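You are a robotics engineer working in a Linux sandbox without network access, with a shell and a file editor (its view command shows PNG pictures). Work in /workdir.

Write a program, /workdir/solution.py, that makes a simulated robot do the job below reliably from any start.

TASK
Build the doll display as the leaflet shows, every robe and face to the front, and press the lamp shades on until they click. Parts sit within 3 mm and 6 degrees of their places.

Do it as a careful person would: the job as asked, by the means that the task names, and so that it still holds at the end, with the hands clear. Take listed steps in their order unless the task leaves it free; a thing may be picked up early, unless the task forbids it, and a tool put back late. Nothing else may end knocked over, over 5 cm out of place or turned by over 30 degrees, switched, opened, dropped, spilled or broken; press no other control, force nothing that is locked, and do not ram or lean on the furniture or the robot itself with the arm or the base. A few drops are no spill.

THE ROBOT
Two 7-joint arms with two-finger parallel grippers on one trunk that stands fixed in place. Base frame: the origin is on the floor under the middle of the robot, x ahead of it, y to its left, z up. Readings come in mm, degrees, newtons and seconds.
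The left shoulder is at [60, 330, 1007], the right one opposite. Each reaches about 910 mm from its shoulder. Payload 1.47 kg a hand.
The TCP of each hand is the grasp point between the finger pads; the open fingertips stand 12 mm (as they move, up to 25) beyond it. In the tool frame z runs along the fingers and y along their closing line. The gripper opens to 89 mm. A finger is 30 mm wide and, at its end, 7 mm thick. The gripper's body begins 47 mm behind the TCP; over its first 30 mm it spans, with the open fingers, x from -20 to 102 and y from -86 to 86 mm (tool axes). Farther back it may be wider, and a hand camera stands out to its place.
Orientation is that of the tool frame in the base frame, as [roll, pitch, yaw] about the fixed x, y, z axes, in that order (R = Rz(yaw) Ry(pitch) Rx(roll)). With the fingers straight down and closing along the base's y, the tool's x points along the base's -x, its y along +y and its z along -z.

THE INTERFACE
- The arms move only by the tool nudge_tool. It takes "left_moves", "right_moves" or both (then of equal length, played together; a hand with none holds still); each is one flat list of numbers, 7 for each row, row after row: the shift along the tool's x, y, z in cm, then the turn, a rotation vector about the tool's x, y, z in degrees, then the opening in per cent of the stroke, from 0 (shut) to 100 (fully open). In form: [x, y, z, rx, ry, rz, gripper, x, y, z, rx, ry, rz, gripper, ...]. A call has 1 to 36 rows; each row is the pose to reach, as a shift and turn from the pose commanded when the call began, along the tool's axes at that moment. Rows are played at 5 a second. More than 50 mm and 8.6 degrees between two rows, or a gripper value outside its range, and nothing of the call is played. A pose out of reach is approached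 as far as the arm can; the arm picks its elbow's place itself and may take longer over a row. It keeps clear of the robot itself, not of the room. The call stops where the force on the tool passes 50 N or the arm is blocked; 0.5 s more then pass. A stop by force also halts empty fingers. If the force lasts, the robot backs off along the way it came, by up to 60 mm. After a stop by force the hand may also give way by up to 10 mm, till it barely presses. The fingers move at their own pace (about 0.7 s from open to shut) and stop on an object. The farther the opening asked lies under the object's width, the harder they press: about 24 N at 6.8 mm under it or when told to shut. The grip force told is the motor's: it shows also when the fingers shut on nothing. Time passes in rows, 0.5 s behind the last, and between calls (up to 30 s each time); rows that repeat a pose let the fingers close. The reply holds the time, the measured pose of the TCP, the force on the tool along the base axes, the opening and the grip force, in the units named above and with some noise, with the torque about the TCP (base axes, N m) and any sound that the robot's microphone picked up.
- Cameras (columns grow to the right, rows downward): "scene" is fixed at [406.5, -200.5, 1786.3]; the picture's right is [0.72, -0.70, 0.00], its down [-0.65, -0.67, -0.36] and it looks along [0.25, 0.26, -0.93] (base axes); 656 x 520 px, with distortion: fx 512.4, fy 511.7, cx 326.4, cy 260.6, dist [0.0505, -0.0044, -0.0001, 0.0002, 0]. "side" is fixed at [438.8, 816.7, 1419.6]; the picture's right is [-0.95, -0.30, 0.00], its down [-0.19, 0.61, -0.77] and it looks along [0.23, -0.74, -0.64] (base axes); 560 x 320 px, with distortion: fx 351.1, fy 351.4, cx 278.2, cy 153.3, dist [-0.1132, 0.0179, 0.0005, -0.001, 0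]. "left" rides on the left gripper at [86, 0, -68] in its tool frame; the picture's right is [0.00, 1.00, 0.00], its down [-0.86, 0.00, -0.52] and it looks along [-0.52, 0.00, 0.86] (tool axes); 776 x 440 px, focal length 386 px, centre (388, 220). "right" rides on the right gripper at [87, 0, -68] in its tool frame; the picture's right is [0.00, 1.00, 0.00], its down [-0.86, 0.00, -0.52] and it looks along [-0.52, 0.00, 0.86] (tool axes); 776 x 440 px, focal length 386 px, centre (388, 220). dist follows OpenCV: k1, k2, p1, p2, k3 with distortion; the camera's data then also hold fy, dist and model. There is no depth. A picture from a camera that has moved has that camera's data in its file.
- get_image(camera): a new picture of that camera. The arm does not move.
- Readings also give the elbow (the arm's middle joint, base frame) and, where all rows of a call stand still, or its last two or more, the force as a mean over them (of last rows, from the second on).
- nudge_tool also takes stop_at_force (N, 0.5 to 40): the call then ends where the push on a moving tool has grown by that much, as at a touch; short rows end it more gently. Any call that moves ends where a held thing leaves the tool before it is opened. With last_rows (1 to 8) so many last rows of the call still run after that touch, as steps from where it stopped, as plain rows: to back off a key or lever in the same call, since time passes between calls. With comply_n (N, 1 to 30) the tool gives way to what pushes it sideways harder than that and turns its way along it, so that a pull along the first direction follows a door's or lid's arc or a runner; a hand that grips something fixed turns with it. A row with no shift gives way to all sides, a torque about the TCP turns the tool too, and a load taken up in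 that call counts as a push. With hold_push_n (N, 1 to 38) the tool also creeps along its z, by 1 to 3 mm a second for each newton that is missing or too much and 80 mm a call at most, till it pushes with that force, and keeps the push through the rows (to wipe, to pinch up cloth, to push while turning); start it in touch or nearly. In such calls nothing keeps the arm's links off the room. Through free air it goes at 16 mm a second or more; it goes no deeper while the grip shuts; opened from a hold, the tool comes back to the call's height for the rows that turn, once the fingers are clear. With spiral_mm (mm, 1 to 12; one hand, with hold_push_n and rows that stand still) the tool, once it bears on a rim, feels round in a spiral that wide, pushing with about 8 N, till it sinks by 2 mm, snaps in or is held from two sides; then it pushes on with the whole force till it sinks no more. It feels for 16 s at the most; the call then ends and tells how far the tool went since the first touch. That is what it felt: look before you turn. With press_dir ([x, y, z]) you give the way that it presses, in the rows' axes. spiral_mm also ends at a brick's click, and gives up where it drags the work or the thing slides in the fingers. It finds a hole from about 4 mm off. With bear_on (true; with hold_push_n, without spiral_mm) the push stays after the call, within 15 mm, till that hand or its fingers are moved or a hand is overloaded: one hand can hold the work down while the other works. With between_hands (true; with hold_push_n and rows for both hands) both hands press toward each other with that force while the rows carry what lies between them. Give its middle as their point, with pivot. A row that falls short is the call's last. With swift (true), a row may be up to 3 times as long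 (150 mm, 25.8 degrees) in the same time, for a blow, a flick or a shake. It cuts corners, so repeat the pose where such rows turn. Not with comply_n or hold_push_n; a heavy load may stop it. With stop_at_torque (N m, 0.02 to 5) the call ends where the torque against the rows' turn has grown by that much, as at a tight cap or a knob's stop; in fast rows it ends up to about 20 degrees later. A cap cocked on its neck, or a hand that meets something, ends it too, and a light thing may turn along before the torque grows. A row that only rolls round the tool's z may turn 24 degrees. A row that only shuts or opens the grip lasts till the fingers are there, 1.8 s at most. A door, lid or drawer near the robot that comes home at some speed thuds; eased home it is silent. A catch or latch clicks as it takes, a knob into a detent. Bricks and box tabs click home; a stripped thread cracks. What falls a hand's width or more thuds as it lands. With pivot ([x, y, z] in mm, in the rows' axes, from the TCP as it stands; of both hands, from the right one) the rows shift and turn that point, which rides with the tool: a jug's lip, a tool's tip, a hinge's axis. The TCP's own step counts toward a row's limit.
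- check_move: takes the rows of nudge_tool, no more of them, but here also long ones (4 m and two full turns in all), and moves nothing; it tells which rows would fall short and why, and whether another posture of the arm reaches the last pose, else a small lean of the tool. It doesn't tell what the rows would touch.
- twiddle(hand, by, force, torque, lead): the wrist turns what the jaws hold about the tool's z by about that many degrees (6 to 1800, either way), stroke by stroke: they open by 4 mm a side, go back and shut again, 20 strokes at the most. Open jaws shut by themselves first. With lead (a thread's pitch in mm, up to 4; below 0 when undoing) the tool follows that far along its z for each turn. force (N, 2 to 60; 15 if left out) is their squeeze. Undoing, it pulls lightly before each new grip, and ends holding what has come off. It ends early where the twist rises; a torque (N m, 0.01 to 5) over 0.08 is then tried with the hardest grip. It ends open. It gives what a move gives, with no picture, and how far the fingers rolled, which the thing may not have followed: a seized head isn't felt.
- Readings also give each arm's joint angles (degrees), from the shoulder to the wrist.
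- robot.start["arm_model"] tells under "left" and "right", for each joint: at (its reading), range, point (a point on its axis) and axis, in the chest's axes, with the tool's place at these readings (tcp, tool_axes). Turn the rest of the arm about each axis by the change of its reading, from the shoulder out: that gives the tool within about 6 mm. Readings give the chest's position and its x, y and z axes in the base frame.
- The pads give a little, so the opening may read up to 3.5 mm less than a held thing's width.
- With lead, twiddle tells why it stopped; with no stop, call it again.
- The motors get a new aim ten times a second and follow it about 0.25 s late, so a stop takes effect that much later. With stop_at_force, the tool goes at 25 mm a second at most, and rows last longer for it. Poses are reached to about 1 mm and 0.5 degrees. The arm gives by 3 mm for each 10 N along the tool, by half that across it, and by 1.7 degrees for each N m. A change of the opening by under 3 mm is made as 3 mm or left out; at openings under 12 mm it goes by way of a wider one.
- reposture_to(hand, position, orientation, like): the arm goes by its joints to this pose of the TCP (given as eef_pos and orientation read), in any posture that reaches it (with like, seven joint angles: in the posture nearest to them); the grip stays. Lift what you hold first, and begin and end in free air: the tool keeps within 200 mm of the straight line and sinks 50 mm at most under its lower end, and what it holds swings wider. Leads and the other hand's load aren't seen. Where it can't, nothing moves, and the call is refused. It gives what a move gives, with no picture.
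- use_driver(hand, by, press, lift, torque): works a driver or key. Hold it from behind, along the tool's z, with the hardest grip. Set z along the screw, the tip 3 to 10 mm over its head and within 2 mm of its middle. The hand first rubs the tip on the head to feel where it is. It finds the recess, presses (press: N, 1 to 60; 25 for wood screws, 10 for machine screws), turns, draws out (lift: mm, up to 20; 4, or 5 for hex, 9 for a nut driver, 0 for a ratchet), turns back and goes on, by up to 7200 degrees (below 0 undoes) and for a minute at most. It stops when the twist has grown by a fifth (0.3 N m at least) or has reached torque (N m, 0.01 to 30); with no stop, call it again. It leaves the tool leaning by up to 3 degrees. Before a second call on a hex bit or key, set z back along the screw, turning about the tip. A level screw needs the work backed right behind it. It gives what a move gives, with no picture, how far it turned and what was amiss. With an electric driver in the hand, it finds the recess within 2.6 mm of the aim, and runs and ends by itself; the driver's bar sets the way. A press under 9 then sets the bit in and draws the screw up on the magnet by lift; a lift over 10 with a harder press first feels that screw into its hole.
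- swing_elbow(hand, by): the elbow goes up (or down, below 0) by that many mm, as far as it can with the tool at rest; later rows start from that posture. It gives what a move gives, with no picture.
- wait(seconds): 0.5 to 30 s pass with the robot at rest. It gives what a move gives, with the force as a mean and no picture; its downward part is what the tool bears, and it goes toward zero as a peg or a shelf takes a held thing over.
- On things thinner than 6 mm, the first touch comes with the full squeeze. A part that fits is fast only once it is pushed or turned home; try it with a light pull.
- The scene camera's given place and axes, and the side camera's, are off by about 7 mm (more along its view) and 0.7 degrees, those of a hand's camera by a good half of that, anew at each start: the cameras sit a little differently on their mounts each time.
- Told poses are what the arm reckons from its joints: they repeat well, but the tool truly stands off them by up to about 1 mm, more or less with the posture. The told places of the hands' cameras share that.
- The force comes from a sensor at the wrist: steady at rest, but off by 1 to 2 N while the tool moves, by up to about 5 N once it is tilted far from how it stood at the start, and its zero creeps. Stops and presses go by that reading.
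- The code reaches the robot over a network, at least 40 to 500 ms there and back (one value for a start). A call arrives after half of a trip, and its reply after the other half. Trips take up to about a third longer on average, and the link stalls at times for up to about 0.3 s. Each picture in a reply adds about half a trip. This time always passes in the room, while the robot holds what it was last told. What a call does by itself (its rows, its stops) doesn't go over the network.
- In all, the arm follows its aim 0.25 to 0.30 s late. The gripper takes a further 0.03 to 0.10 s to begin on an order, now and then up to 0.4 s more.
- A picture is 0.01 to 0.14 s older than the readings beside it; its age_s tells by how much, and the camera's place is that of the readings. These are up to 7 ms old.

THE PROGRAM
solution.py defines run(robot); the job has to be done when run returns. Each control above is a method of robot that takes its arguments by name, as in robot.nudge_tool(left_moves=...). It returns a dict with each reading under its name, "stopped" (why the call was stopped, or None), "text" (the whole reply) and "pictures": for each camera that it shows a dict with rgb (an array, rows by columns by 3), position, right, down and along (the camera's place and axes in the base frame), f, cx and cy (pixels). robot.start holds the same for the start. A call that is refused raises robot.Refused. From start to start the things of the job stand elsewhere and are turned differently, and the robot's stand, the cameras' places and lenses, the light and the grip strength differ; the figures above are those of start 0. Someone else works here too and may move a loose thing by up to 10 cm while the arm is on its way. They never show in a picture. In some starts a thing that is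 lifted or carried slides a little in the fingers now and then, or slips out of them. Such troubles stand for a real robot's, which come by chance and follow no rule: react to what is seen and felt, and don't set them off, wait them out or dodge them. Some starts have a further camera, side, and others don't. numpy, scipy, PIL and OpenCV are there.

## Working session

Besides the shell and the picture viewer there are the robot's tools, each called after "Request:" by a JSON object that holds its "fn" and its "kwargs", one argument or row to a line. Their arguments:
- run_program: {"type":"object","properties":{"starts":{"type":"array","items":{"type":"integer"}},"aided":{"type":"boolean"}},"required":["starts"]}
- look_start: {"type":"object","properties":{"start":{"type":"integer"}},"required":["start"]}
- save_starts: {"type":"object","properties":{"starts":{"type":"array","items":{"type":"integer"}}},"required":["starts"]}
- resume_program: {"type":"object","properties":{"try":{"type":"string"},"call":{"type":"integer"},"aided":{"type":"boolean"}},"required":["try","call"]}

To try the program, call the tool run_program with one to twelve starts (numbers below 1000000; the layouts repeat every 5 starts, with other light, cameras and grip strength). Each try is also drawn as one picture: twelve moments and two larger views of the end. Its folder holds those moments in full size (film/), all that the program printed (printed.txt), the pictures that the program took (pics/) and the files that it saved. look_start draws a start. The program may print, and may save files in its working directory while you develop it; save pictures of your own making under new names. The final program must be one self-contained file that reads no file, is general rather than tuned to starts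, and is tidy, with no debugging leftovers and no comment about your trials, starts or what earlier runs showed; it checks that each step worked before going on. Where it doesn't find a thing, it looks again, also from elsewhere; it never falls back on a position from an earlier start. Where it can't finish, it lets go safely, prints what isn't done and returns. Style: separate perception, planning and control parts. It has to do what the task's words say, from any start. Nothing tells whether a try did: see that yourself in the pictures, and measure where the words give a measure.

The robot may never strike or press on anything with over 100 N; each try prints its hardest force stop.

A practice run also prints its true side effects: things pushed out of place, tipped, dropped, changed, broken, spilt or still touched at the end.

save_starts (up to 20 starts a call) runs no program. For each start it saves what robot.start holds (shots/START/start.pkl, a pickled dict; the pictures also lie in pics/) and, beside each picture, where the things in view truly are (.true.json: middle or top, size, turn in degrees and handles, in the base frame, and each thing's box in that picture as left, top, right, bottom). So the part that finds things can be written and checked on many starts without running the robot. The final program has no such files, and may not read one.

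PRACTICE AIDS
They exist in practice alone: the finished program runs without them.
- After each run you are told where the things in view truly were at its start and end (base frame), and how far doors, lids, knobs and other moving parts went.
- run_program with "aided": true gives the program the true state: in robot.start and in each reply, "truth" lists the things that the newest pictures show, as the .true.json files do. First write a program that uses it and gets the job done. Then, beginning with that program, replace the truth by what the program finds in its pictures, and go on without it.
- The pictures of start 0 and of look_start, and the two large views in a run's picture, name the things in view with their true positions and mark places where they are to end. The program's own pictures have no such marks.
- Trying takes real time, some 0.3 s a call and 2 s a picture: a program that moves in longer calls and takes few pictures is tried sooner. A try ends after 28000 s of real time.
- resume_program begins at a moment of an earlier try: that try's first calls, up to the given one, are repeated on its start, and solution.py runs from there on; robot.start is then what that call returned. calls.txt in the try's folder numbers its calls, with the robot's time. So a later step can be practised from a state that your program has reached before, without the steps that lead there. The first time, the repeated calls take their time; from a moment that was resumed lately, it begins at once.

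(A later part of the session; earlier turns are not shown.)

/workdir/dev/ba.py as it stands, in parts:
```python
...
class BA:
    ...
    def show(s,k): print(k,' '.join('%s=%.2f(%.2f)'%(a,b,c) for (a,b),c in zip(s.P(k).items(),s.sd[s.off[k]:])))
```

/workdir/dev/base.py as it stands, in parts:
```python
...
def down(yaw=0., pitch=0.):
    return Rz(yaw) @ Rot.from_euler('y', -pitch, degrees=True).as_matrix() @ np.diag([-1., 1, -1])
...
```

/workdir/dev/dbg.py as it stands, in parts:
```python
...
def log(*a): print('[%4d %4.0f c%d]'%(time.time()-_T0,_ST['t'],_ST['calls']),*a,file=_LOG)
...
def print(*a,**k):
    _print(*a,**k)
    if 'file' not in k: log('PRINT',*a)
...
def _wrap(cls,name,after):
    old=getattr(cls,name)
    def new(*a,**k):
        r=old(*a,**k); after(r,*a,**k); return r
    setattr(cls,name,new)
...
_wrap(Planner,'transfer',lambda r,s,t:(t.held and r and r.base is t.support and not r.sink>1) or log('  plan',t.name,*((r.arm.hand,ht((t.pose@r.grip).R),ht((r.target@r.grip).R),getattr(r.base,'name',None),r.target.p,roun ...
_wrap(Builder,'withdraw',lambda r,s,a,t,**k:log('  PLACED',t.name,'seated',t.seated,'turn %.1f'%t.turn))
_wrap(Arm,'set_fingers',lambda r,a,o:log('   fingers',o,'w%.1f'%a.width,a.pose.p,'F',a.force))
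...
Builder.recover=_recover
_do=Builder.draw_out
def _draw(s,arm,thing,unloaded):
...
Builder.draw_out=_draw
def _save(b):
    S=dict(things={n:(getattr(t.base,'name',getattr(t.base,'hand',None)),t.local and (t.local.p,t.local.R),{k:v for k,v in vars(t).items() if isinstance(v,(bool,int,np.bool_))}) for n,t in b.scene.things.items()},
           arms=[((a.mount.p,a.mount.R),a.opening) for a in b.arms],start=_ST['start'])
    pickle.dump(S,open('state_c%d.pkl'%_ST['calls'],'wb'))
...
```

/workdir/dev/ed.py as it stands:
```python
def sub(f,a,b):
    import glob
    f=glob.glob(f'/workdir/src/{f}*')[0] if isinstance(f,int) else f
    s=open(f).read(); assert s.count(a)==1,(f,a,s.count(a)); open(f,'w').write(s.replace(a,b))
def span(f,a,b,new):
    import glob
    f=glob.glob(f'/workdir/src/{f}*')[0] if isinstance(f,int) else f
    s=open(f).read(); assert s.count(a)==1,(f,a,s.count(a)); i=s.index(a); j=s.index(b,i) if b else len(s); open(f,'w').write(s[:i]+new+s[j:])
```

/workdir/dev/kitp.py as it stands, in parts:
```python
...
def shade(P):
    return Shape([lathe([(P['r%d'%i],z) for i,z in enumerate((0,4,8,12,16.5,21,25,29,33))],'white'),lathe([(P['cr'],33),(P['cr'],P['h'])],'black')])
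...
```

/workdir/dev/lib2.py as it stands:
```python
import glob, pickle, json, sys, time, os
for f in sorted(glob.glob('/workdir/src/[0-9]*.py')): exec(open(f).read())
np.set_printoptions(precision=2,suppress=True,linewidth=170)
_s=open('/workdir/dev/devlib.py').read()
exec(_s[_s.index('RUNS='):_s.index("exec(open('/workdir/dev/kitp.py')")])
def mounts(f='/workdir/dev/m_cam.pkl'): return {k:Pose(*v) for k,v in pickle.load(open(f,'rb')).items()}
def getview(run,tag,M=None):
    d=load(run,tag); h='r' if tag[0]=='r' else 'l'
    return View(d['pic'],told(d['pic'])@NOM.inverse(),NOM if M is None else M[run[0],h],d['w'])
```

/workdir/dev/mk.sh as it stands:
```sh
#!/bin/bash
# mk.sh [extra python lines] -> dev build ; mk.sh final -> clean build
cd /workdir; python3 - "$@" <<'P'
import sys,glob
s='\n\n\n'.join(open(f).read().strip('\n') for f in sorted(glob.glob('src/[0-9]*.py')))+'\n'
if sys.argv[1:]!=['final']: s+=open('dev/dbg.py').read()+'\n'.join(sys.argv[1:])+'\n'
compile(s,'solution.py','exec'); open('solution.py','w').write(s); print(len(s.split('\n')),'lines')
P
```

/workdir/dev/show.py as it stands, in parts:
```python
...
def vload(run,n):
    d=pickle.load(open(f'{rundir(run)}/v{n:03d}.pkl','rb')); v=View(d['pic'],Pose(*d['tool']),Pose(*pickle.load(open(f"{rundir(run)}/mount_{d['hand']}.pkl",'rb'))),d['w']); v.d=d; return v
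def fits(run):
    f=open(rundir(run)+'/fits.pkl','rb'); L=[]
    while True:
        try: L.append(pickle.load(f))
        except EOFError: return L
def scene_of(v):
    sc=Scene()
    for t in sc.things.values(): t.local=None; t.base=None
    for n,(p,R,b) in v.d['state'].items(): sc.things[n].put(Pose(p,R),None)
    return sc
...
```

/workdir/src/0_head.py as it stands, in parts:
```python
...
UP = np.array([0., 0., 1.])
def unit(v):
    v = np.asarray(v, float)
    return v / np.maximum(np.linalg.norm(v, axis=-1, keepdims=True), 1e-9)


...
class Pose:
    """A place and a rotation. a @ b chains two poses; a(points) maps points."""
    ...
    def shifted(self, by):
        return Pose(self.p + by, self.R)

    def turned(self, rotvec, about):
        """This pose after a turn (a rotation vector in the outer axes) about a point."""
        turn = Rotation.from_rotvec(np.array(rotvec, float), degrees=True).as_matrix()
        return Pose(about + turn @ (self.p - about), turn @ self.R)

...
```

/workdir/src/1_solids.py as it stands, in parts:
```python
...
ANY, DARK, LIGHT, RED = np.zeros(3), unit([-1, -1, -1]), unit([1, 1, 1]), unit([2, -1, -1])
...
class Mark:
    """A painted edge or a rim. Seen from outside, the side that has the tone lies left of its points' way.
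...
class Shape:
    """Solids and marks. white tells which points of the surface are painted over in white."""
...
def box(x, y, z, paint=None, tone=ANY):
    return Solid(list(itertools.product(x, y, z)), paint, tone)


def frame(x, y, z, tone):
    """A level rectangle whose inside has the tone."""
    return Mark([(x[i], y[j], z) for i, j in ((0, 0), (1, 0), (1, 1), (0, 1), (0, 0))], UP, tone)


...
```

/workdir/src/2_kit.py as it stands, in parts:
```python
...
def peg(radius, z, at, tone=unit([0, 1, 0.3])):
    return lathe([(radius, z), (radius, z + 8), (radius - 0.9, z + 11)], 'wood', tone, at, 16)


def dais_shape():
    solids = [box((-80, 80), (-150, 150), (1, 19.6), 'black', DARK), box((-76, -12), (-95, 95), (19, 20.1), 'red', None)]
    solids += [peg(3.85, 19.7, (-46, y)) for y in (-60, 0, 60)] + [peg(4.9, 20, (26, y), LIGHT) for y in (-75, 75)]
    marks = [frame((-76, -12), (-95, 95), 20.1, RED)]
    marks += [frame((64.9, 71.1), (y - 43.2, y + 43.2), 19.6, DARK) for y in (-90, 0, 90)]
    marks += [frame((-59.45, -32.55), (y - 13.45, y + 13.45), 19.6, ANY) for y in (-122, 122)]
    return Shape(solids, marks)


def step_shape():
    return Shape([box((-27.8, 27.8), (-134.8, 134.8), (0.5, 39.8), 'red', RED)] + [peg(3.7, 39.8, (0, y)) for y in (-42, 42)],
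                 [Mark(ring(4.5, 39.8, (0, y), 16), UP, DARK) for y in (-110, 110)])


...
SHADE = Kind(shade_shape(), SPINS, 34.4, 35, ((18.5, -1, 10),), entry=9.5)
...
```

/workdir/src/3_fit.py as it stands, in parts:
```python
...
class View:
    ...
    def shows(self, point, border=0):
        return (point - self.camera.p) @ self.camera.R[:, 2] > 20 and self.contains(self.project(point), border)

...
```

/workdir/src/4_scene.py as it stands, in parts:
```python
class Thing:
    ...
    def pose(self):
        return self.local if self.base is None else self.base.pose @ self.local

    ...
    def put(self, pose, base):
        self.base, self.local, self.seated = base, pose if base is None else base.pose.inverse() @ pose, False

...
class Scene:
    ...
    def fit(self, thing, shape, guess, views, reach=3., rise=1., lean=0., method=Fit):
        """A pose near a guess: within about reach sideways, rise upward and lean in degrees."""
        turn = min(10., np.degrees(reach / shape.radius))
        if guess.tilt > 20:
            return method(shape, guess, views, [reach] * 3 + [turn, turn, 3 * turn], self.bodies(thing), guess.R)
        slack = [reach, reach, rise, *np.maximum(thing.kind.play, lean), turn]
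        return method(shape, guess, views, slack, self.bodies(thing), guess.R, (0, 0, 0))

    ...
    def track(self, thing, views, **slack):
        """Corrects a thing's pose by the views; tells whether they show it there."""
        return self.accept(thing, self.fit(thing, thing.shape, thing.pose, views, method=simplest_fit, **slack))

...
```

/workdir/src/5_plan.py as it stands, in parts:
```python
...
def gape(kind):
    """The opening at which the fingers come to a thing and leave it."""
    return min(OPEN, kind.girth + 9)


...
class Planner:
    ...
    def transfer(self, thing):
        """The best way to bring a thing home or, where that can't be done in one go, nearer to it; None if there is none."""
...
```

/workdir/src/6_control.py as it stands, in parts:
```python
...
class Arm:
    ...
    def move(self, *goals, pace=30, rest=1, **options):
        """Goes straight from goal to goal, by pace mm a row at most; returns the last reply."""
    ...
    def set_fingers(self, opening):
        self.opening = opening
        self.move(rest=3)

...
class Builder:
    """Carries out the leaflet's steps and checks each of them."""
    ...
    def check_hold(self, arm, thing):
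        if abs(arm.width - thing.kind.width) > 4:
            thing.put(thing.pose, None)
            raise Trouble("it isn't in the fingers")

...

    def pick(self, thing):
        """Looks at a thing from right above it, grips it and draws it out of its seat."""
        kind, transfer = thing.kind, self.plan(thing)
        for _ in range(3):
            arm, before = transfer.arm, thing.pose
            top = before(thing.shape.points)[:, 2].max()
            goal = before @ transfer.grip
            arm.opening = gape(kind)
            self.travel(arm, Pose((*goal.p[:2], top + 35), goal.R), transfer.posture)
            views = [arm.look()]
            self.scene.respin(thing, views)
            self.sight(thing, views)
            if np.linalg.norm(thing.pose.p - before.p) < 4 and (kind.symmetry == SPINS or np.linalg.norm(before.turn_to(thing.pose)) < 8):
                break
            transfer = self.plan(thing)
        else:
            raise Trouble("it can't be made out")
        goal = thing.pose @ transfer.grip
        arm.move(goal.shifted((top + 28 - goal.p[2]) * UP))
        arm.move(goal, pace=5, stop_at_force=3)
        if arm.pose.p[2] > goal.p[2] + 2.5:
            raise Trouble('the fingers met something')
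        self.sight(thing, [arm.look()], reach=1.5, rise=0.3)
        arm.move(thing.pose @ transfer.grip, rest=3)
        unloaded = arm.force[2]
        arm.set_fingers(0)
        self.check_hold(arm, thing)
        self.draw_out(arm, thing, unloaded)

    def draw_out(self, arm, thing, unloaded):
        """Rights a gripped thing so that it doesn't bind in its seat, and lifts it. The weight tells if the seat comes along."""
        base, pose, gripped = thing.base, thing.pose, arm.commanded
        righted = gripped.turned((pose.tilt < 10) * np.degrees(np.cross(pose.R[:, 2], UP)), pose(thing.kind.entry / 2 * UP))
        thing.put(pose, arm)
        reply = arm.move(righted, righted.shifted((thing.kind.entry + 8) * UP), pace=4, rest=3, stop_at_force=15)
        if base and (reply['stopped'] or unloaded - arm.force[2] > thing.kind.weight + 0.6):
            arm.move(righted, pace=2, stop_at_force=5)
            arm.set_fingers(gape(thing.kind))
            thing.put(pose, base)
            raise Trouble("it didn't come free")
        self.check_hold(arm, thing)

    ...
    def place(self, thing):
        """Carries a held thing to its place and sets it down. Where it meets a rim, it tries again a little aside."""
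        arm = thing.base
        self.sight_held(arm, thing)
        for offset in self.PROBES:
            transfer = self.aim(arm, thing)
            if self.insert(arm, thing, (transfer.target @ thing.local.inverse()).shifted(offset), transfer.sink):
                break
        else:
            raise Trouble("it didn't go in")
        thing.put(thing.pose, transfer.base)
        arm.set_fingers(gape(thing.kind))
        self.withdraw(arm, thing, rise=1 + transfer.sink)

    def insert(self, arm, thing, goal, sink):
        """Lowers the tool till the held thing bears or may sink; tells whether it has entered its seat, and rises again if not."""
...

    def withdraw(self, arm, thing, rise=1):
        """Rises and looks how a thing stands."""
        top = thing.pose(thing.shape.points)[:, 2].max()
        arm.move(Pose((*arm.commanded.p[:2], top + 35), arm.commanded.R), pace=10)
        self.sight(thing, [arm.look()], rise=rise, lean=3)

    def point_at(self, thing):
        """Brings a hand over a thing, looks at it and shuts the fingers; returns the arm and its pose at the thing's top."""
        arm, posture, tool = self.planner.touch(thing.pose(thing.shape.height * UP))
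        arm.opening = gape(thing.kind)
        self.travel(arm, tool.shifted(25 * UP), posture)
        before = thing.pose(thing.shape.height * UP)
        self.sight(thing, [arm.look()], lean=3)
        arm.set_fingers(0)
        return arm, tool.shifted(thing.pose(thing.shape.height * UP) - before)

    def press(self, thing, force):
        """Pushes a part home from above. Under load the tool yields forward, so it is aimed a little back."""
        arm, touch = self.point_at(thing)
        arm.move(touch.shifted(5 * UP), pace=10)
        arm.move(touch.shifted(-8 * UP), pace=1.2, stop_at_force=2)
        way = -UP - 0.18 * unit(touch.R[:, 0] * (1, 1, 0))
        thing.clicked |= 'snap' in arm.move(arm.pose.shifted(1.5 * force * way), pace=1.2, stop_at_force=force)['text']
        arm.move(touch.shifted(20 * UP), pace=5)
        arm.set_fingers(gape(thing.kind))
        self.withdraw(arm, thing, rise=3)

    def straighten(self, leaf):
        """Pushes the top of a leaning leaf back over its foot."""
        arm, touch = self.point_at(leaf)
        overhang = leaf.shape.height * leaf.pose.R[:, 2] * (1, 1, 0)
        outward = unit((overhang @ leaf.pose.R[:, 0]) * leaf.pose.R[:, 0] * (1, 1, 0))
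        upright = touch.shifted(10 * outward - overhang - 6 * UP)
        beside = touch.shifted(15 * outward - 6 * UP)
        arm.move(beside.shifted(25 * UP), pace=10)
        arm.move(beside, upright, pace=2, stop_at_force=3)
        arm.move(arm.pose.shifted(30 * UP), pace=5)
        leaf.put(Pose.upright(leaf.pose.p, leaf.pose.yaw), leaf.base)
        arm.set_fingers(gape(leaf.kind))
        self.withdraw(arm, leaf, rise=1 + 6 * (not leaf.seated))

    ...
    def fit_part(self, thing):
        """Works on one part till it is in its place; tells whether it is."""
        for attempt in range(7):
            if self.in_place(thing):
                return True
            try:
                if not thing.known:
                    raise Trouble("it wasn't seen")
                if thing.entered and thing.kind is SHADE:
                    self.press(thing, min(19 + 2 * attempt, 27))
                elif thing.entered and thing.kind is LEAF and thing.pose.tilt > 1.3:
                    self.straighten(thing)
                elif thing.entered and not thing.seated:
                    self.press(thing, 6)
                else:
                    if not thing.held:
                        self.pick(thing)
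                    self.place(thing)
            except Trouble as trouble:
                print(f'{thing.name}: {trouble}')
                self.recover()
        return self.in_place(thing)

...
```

```bash
cd /workdir && cat src/1_solids.py; sed -n 1,20p src/0_head.py
```

```text
def ring(radius, z, at=(0, 0), count=40):
    """A closed level circle, counter-clockwise."""
    angle = np.linspace(0, 2 * np.pi, count + 1)
    return np.c_[at[0] + radius * np.cos(angle), at[1] + radius * np.sin(angle), np.full(count + 1, z)]


FACINGS = unit(np.concatenate([ring(np.cos(e), np.sin(e), count=16)[:-1] for e in np.radians([-60, -30, 0, 15, 30, 60])]
                              + [[UP, -UP]]))
ANY, DARK, LIGHT, RED = np.zeros(3), unit([-1, -1, -1]), unit([1, 1, 1]), unit([2, -1, -1])


class Solid:
    """A convex piece. tone: the colour direction in which its outline stands out (None: it isn't traced)."""

    def __init__(self, points, paint=None, tone=ANY):
        self.points, self.paint, self.tone = np.asarray(points, float), paint, tone
        self.centre = (self.points.min(0) + self.points.max(0)) / 2
        self.radius = np.linalg.norm(self.points - self.centre, axis=1).max()
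        self.normals = FACINGS
        if len(self.points) <= 40:
            self.normals = np.unique(ConvexHull(self.points).equations[:, :3].round(5), axis=0)
        self.offsets = (self.points @ self.normals.T).max(0)

    def distance(self, points):
        return (points @ self.normals.T - self.offsets).max(-1)

    def crossing(self, origins, ways, grow=0.):
        """How far along their ways lines enter and leave the piece, grown by so many mm."""
        rate = ways @ self.normals.T
        at = (self.offsets + grow - origins @ self.normals.T) / np.where(np.abs(rate) < 1e-9, 1e-9, rate)
        return np.where(rate <= -1e-9, at, -np.inf).max(-1), np.where(rate > -1e-9, at, np.inf).min(-1)

    def surface(self, spacing):
        """Points spread over the piece's faces, and the normals there."""
        hull, random = ConvexHull(self.points), np.random.default_rng(0)
        corners = self.points[hull.simplices]
        area = np.cumsum(np.linalg.norm(np.cross(corners[:, 1] - corners[:, 0], corners[:, 2] - corners[:, 0]), axis=1)) / 2
        faces = np.searchsorted(area, np.arange(0, area[-1], spacing ** 2))
        return np.einsum('nk,nkc->nc', random.dirichlet([1, 1, 1], len(faces)), corners[faces]), hull.equations[faces, :3]


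class Mark:
    """A painted edge or a rim. Seen from outside, the side that has the tone lies left of its points' way.

    It shows where the sine of the viewing angle is over grazing.
    """

    def __init__(self, points, normals, tone, grazing=0.25):
        self.points, self.tone, self.grazing = np.asarray(points, float), tone, grazing
        self.normals = np.broadcast_to(unit(normals), self.points.shape)


class Shape:
    """Solids and marks. white tells which points of the surface are painted over in white."""

    def __init__(self, solids, marks=(), white=None):
        self.solids, self.marks, self.white = list(solids), list(marks), white
        self.points = np.concatenate([piece.points for piece in self.solids + self.marks])
        self.centre = (self.points.min(0) + self.points.max(0)) / 2
        self.radius = np.linalg.norm(self.points - self.centre, axis=1).max()
        self.height = self.points[:, 2].max()

    def distance(self, points):
        return np.min([solid.distance(points) for solid in self.solids], axis=0)

    def hides(self, pose, eye, points, grow=0., own=None):
        """Which points the shape hides from the eye.

        For the shape's own outline, own names each point's piece; it is also lost before another of its paint.
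        """
        back = pose.inverse()
        eye, points = back(eye), back(points)
        rays, length, hidden = unit(points - eye), np.linalg.norm(points - eye, axis=1), np.zeros(len(points), bool)
        to = self.centre - eye
        if not np.any(to @ to - (rays @ to) ** 2 < (self.radius + 2) ** 2):
            return hidden
        own = np.full(len(points), -1) if own is None else own
        paints = np.array([solid.paint for solid in self.solids] + [''] * (len(self.marks) + 1))[own]
        for index, solid in enumerate(self.solids):
            to = solid.centre - eye
            near = (to @ to - (rays @ to) ** 2 < (solid.radius + 2) ** 2) & (own != index)
            if near.any():
                alike = paints[near] == solid.paint
                enter, leave = solid.crossing(eye, rays[near], np.where(alike, 0.1, grow)[:, None])
                hidden[near] |= (enter < leave) & (leave > 0) & (alike | (enter < length[near] - 0.5))
        return hidden

    @cached_property
    def spots(self):
        """Some 200 points of the painted outer surface: places, normals and paints."""
        solids = [solid for solid in self.solids if solid.paint]
        spacing = np.sqrt(sum(ConvexHull(solid.points).area for solid in solids) / 240)
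        samples = [solid.surface(spacing) for solid in solids]
        points, normals = (np.concatenate(part) for part in zip(*samples))
        paints = np.repeat([PAINTS.index(solid.paint) for solid in solids], [len(places) for places, _ in samples])
        if self.white:
            paints[self.white(points)] = PAINTS.index('white')
        outer = self.distance(points + 0.2 * normals) > -0.6
        return points[outer], normals[outer], paints[outer]


def assembly(bodies):
    """One shape from several, each at its pose."""
    return Shape([Solid(pose(solid.points), solid.paint, solid.tone) for shape, pose in bodies for solid in shape.solids],
                 [Mark(pose(mark.points), mark.normals @ pose.R.T, mark.tone) for shape, pose in bodies for mark in shape.marks])


def lathe(profile, paint=None, tone=ANY, at=(0, 0), count=40):
    return Solid(np.concatenate([ring(r, z, at, count)[:-1] for r, z in profile]), paint, tone)


def arc(radius, z, rise, start=-87, end=87):
    """The profile of an upright ellipsoid between two latitudes."""
    return [(radius * np.cos(e), z + rise * np.sin(e)) for e in np.radians(np.linspace(start, end, (end - start) // 8))]


def box(x, y, z, paint=None, tone=ANY):
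    return Solid(list(itertools.product(x, y, z)), paint, tone)


def frame(x, y, z, tone):
    """A level rectangle whose inside has the tone."""
    return Mark([(x[i], y[j], z) for i, j in ((0, 0), (1, 0), (1, 1), (0, 1), (0, 0))], UP, tone)


def motif(radius, z, rise, half, tone):
    """A mark on an ellipsoid's front, from the (longitude, latitude) of its right half, taken upward."""
    whole = np.radians([(-a, e) for a, e in half[::-1]] + half)
    a, e = (np.interp(np.arange(0, len(whole) - 0.9, 0.2), np.arange(len(whole)), v) for v in whole.T)
    ways = np.c_[-np.cos(e) * np.cos(a), -np.cos(e) * np.sin(a), np.sin(e)]
    return Mark(ways * [radius, radius, rise] + [0, 0, z], ways / [radius, radius, rise], tone)


"""Builds the doll display of the leaflet with two arms and their hand cameras.

Lengths are in mm and angles in degrees. A thing's frame has its origin under its middle, x to its back,
y to the left as seen from the front, and z up.
"""
import itertools
from dataclasses import dataclass
from functools import cached_property, lru_cache

import cv2
import numpy as np
from scipy.ndimage import gaussian_filter1d, maximum_filter1d
from scipy.spatial import ConvexHull
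from scipy.spatial.transform import Rotation

# ------------------------------------------------------------------------------------------------ geometry

UP = np.array([0., 0., 1.])
```

```bash
cd /workdir && cat > dev/t2.py <<'P'
# t2.py names runs... : refit logged track() calls of things at rest
__name__='x'; exec(open('/workdir/dev/show.py').read())
for name in sys.argv[1].split(','):
  rows=[]
  for run in sys.argv[2:]:
    seen=set()
    for nm,ns,p,R,s in fits(run):
        if nm!=name or tuple(ns) in seen or max(ns)>400 or (run=='024' and 81<max(ns)<359): continue
        seen.add(tuple(ns)); V=[vload(run,n) for n in ns]; st=V[-1].d['state']
        if st[nm][2] in('left','right'): continue
        sc=scene_of(V[-1]); t=sc.things[nm]
        for k,(pp,RR,b) in st.items():
            if b in('left','right'):
                sc.things[k].local=None
                for v in V: v.riders+=[(sc.things[k].shape,Pose(*v.d['state'][k][:2]))]
        T=V[-1].d['truth']; T=[x for x in (T.get('things') if isinstance(T,dict) else T) or [] if name in x['name']]
        f=sc.fit(t,t.shape,t.pose,V,method=simplest_fit)
        e=np.array(T[0]['centre'][:2])-f.pose.p[:2] if T else np.full(2,np.nan)
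        rows.append((f.score,f.count,*e,f.pose.p[2]-t.pose.p[2]))
  r=np.array(rows); print(name,len(r),'score mean %.2f low'%r[:,0].mean(),np.sort(r[:,0])[:5],'err rms',np.sqrt(np.nanmean(r[:,2:]**2,0)),'max',np.nanmax(np.abs(r[:,2:]),0))
P
export OMP_NUM_THREADS=1; python3 dev/t2.py dais,step 024 025_start1 025_start0 ; python3 - <<'P'
import sys; sys.path.insert(0,'dev')
from ed import *
sub(1,"mark.normals @ pose.R.T, mark.tone) for","mark.normals @ pose.R.T, mark.tone, mark.grazing)\n                  for")
sub(1,"def motif(",'''def lacquered(x, y, z, tone):
    """The outline of a glossy box. A side that is seen at a grazing angle mirrors the table, so its upper edge shows."""
    corners, marks = frame(x, y, 0, tone).points, []
    for a, b in zip(corners, corners[1:]):
        outward = np.cross(b - a, UP)
        marks += [Mark(np.linspace(a, b, 7) + z[1] * UP, -outward, tone, -0.2), Mark(np.linspace(a, b, 7) + z[0] * UP, outward, tone, 0.3)]
    return marks


def motif(''')
sub(2,"""    solids = [box((-80, 80), (-150, 150), (1, 19.6), 'black', DARK), box""","""    size = (-80, 80), (-150, 150), (1, 19.6)
    solids = [box(*size, 'black', None), box""")
sub(2,"marks = [frame((-76, -12), (-95, 95), 20.1, RED)]","marks = lacquered(*size, DARK) + [frame((-76, -12), (-95, 95), 20.1, RED)]")
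sub(2,"""    return Shape([box((-27.8, 27.8), (-134.8, 134.8), (0.5, 39.8), 'red', RED)] + [peg(3.7, 39.8, (0, y)) for y in (-42, 42)],
                 [Mark""","""    size = (-27.8, 27.8), (-134.8, 134.8), (0.5, 39.8)
    return Shape([box(*size, 'red', None)] + [peg(3.7, 39.8, (0, y)) for y in (-42, 42)],
                 lacquered(*size, RED) + [Mark""")
P
python3 dev/t2.py dais,step 024 025_start1 025_start0
```

```text
dais 39 score mean 0.90 low [0.56 0.57 0.62 0.68 0.79] err rms [0.45 0.54 0.54] max [1.6  1.23 1.39]
step 35 score mean 0.89 low [0.73 0.74 0.74 0.78 0.79] err rms [0.38 0.66 0.55] max [0.85 1.45 1.55]
dais 39 score mean 0.92 low [0.71 0.8  0.8  0.81 0.83] err rms [0.28 0.56 0.53] max [0.61 1.22 1.36]
step 35 score mean 0.89 low [0.73 0.73 0.74 0.74 0.79] err rms [0.39 0.63 0.54] max [0.84 1.33 1.54]
```

```bash
cd /workdir && python3 - <<'P'
import sys; sys.path.insert(0,'dev')
from ed import *
sub(6,'''    def pick(self, thing):
        """Looks at a thing from right above it, grips it and draws it out of its seat."""
''','''    def enclose(self, thing):
        """Looks at a thing from right above it and brings a hand's open fingers round it; returns the arm."""
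''')
span(6,"        unloaded = arm.force[2]\n","        righted = ",'''        return arm

    def grip(self, arm, thing):
        arm.set_fingers(0)
        self.check_hold(arm, thing)

    def pick(self, thing):
        """Grips a thing, rights it so that it doesn't bind in its seat, and lifts it. The weight tells if the seat comes along."""
        arm = self.enclose(thing)
        base, pose, unloaded = thing.base, thing.pose, arm.force[2]
        self.grip(arm, thing)
''')
sub(6,"righted = gripped.turned(","righted = arm.commanded.turned(")
sub(6,"thing.kind.weight + 0.6","thing.kind.weight + 0.7")
sub(6,"""        thing.put(thing.pose, transfer.base)
        arm.set_fingers(gape(thing.kind))
        self.withdraw(arm, thing, rise=1 + transfer.sink)
""","""        thing.put(thing.pose, transfer.base)
        self.release(arm, thing, rise=1 + transfer.sink)
""")
sub(6,"""    def withdraw(self, arm, thing, rise=1):
""",'''    def click(self, arm, shade):
        """Pushes a gripped shade down, harder and harder till it snaps. Under load the tool yields forward, so it aims a little back."""
        start = arm.commanded
        way = start.R.T @ (-UP - 0.12 * unit(start.R[:, 0] * (1, 1, 0)))
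        for force in (16, 20, 24, 28):
            shade.clicked = 'snap' in arm.move(rest=10, hold_push_n=force, press_dir=unit(way).tolist())['text']
            if shade.clicked:
                break
        arm.move(start.shifted(-1.5 * shade.clicked * UP), pace=3)

    def release(self, arm, thing, rise=1):
        if thing.kind is SHADE and thing.entered:
            self.click(arm, thing)
        arm.set_fingers(gape(thing.kind))
        self.withdraw(arm, thing, rise)

    def withdraw(self, arm, thing, rise=1):
''')
span(6,"    def press(self, thing, force):","    def straighten",'''    def press(self, thing):
        """Pushes a part that sticks in its seat lightly down."""
        arm, touch = self.point_at(thing)
        arm.move(touch.shifted(5 * UP), pace=10)
        arm.move(touch.shifted(-(thing.kind.entry + 6) * UP), pace=1.2, stop_at_force=6)
        arm.move(touch.shifted(20 * UP), pace=5)
        arm.set_fingers(gape(thing.kind))
        self.withdraw(arm, thing, rise=6)

''')
sub(6,"""                    self.press(thing, min(19 + 2 * attempt, 27))
""","""                    arm = self.enclose(thing)
                    self.grip(arm, thing)
                    self.release(arm, thing)
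""")
sub(6,"self.press(thing, 6)","self.press(thing)")
sub(6,"for attempt in range(7):","for _ in range(7):")
span('dev/dbg.py',"_do=Builder.draw_out","def _save","")
sub('dev/dbg.py',"_wrap(Builder,'withdraw',lambda r,s,a,t,**k:","_wrap(Builder,'pick',lambda r,s,t:log('  lifted',t.base.force))\n_wrap(Builder,'withdraw',lambda r,s,a,t,*x,**k:")
P
grep -n "_rec\|Enough" dev/dbg.py | head; dev/mk.sh 'def MAIN(b): b.begin(); print([n for n,t in b.scene.things.items() if not t.known])'
```

```text
85:class Enough(Exception): pass
86:_rec=Builder.recover
87:def _recover(s,*a,**k):
89:    if _ST['rec']>LIMIT: raise Enough()
90:    _save(s); return _rec(s,*a,**k)
91:Builder.recover=_recover
111:    except Enough: print('ENOUGH')
1749 lines
```

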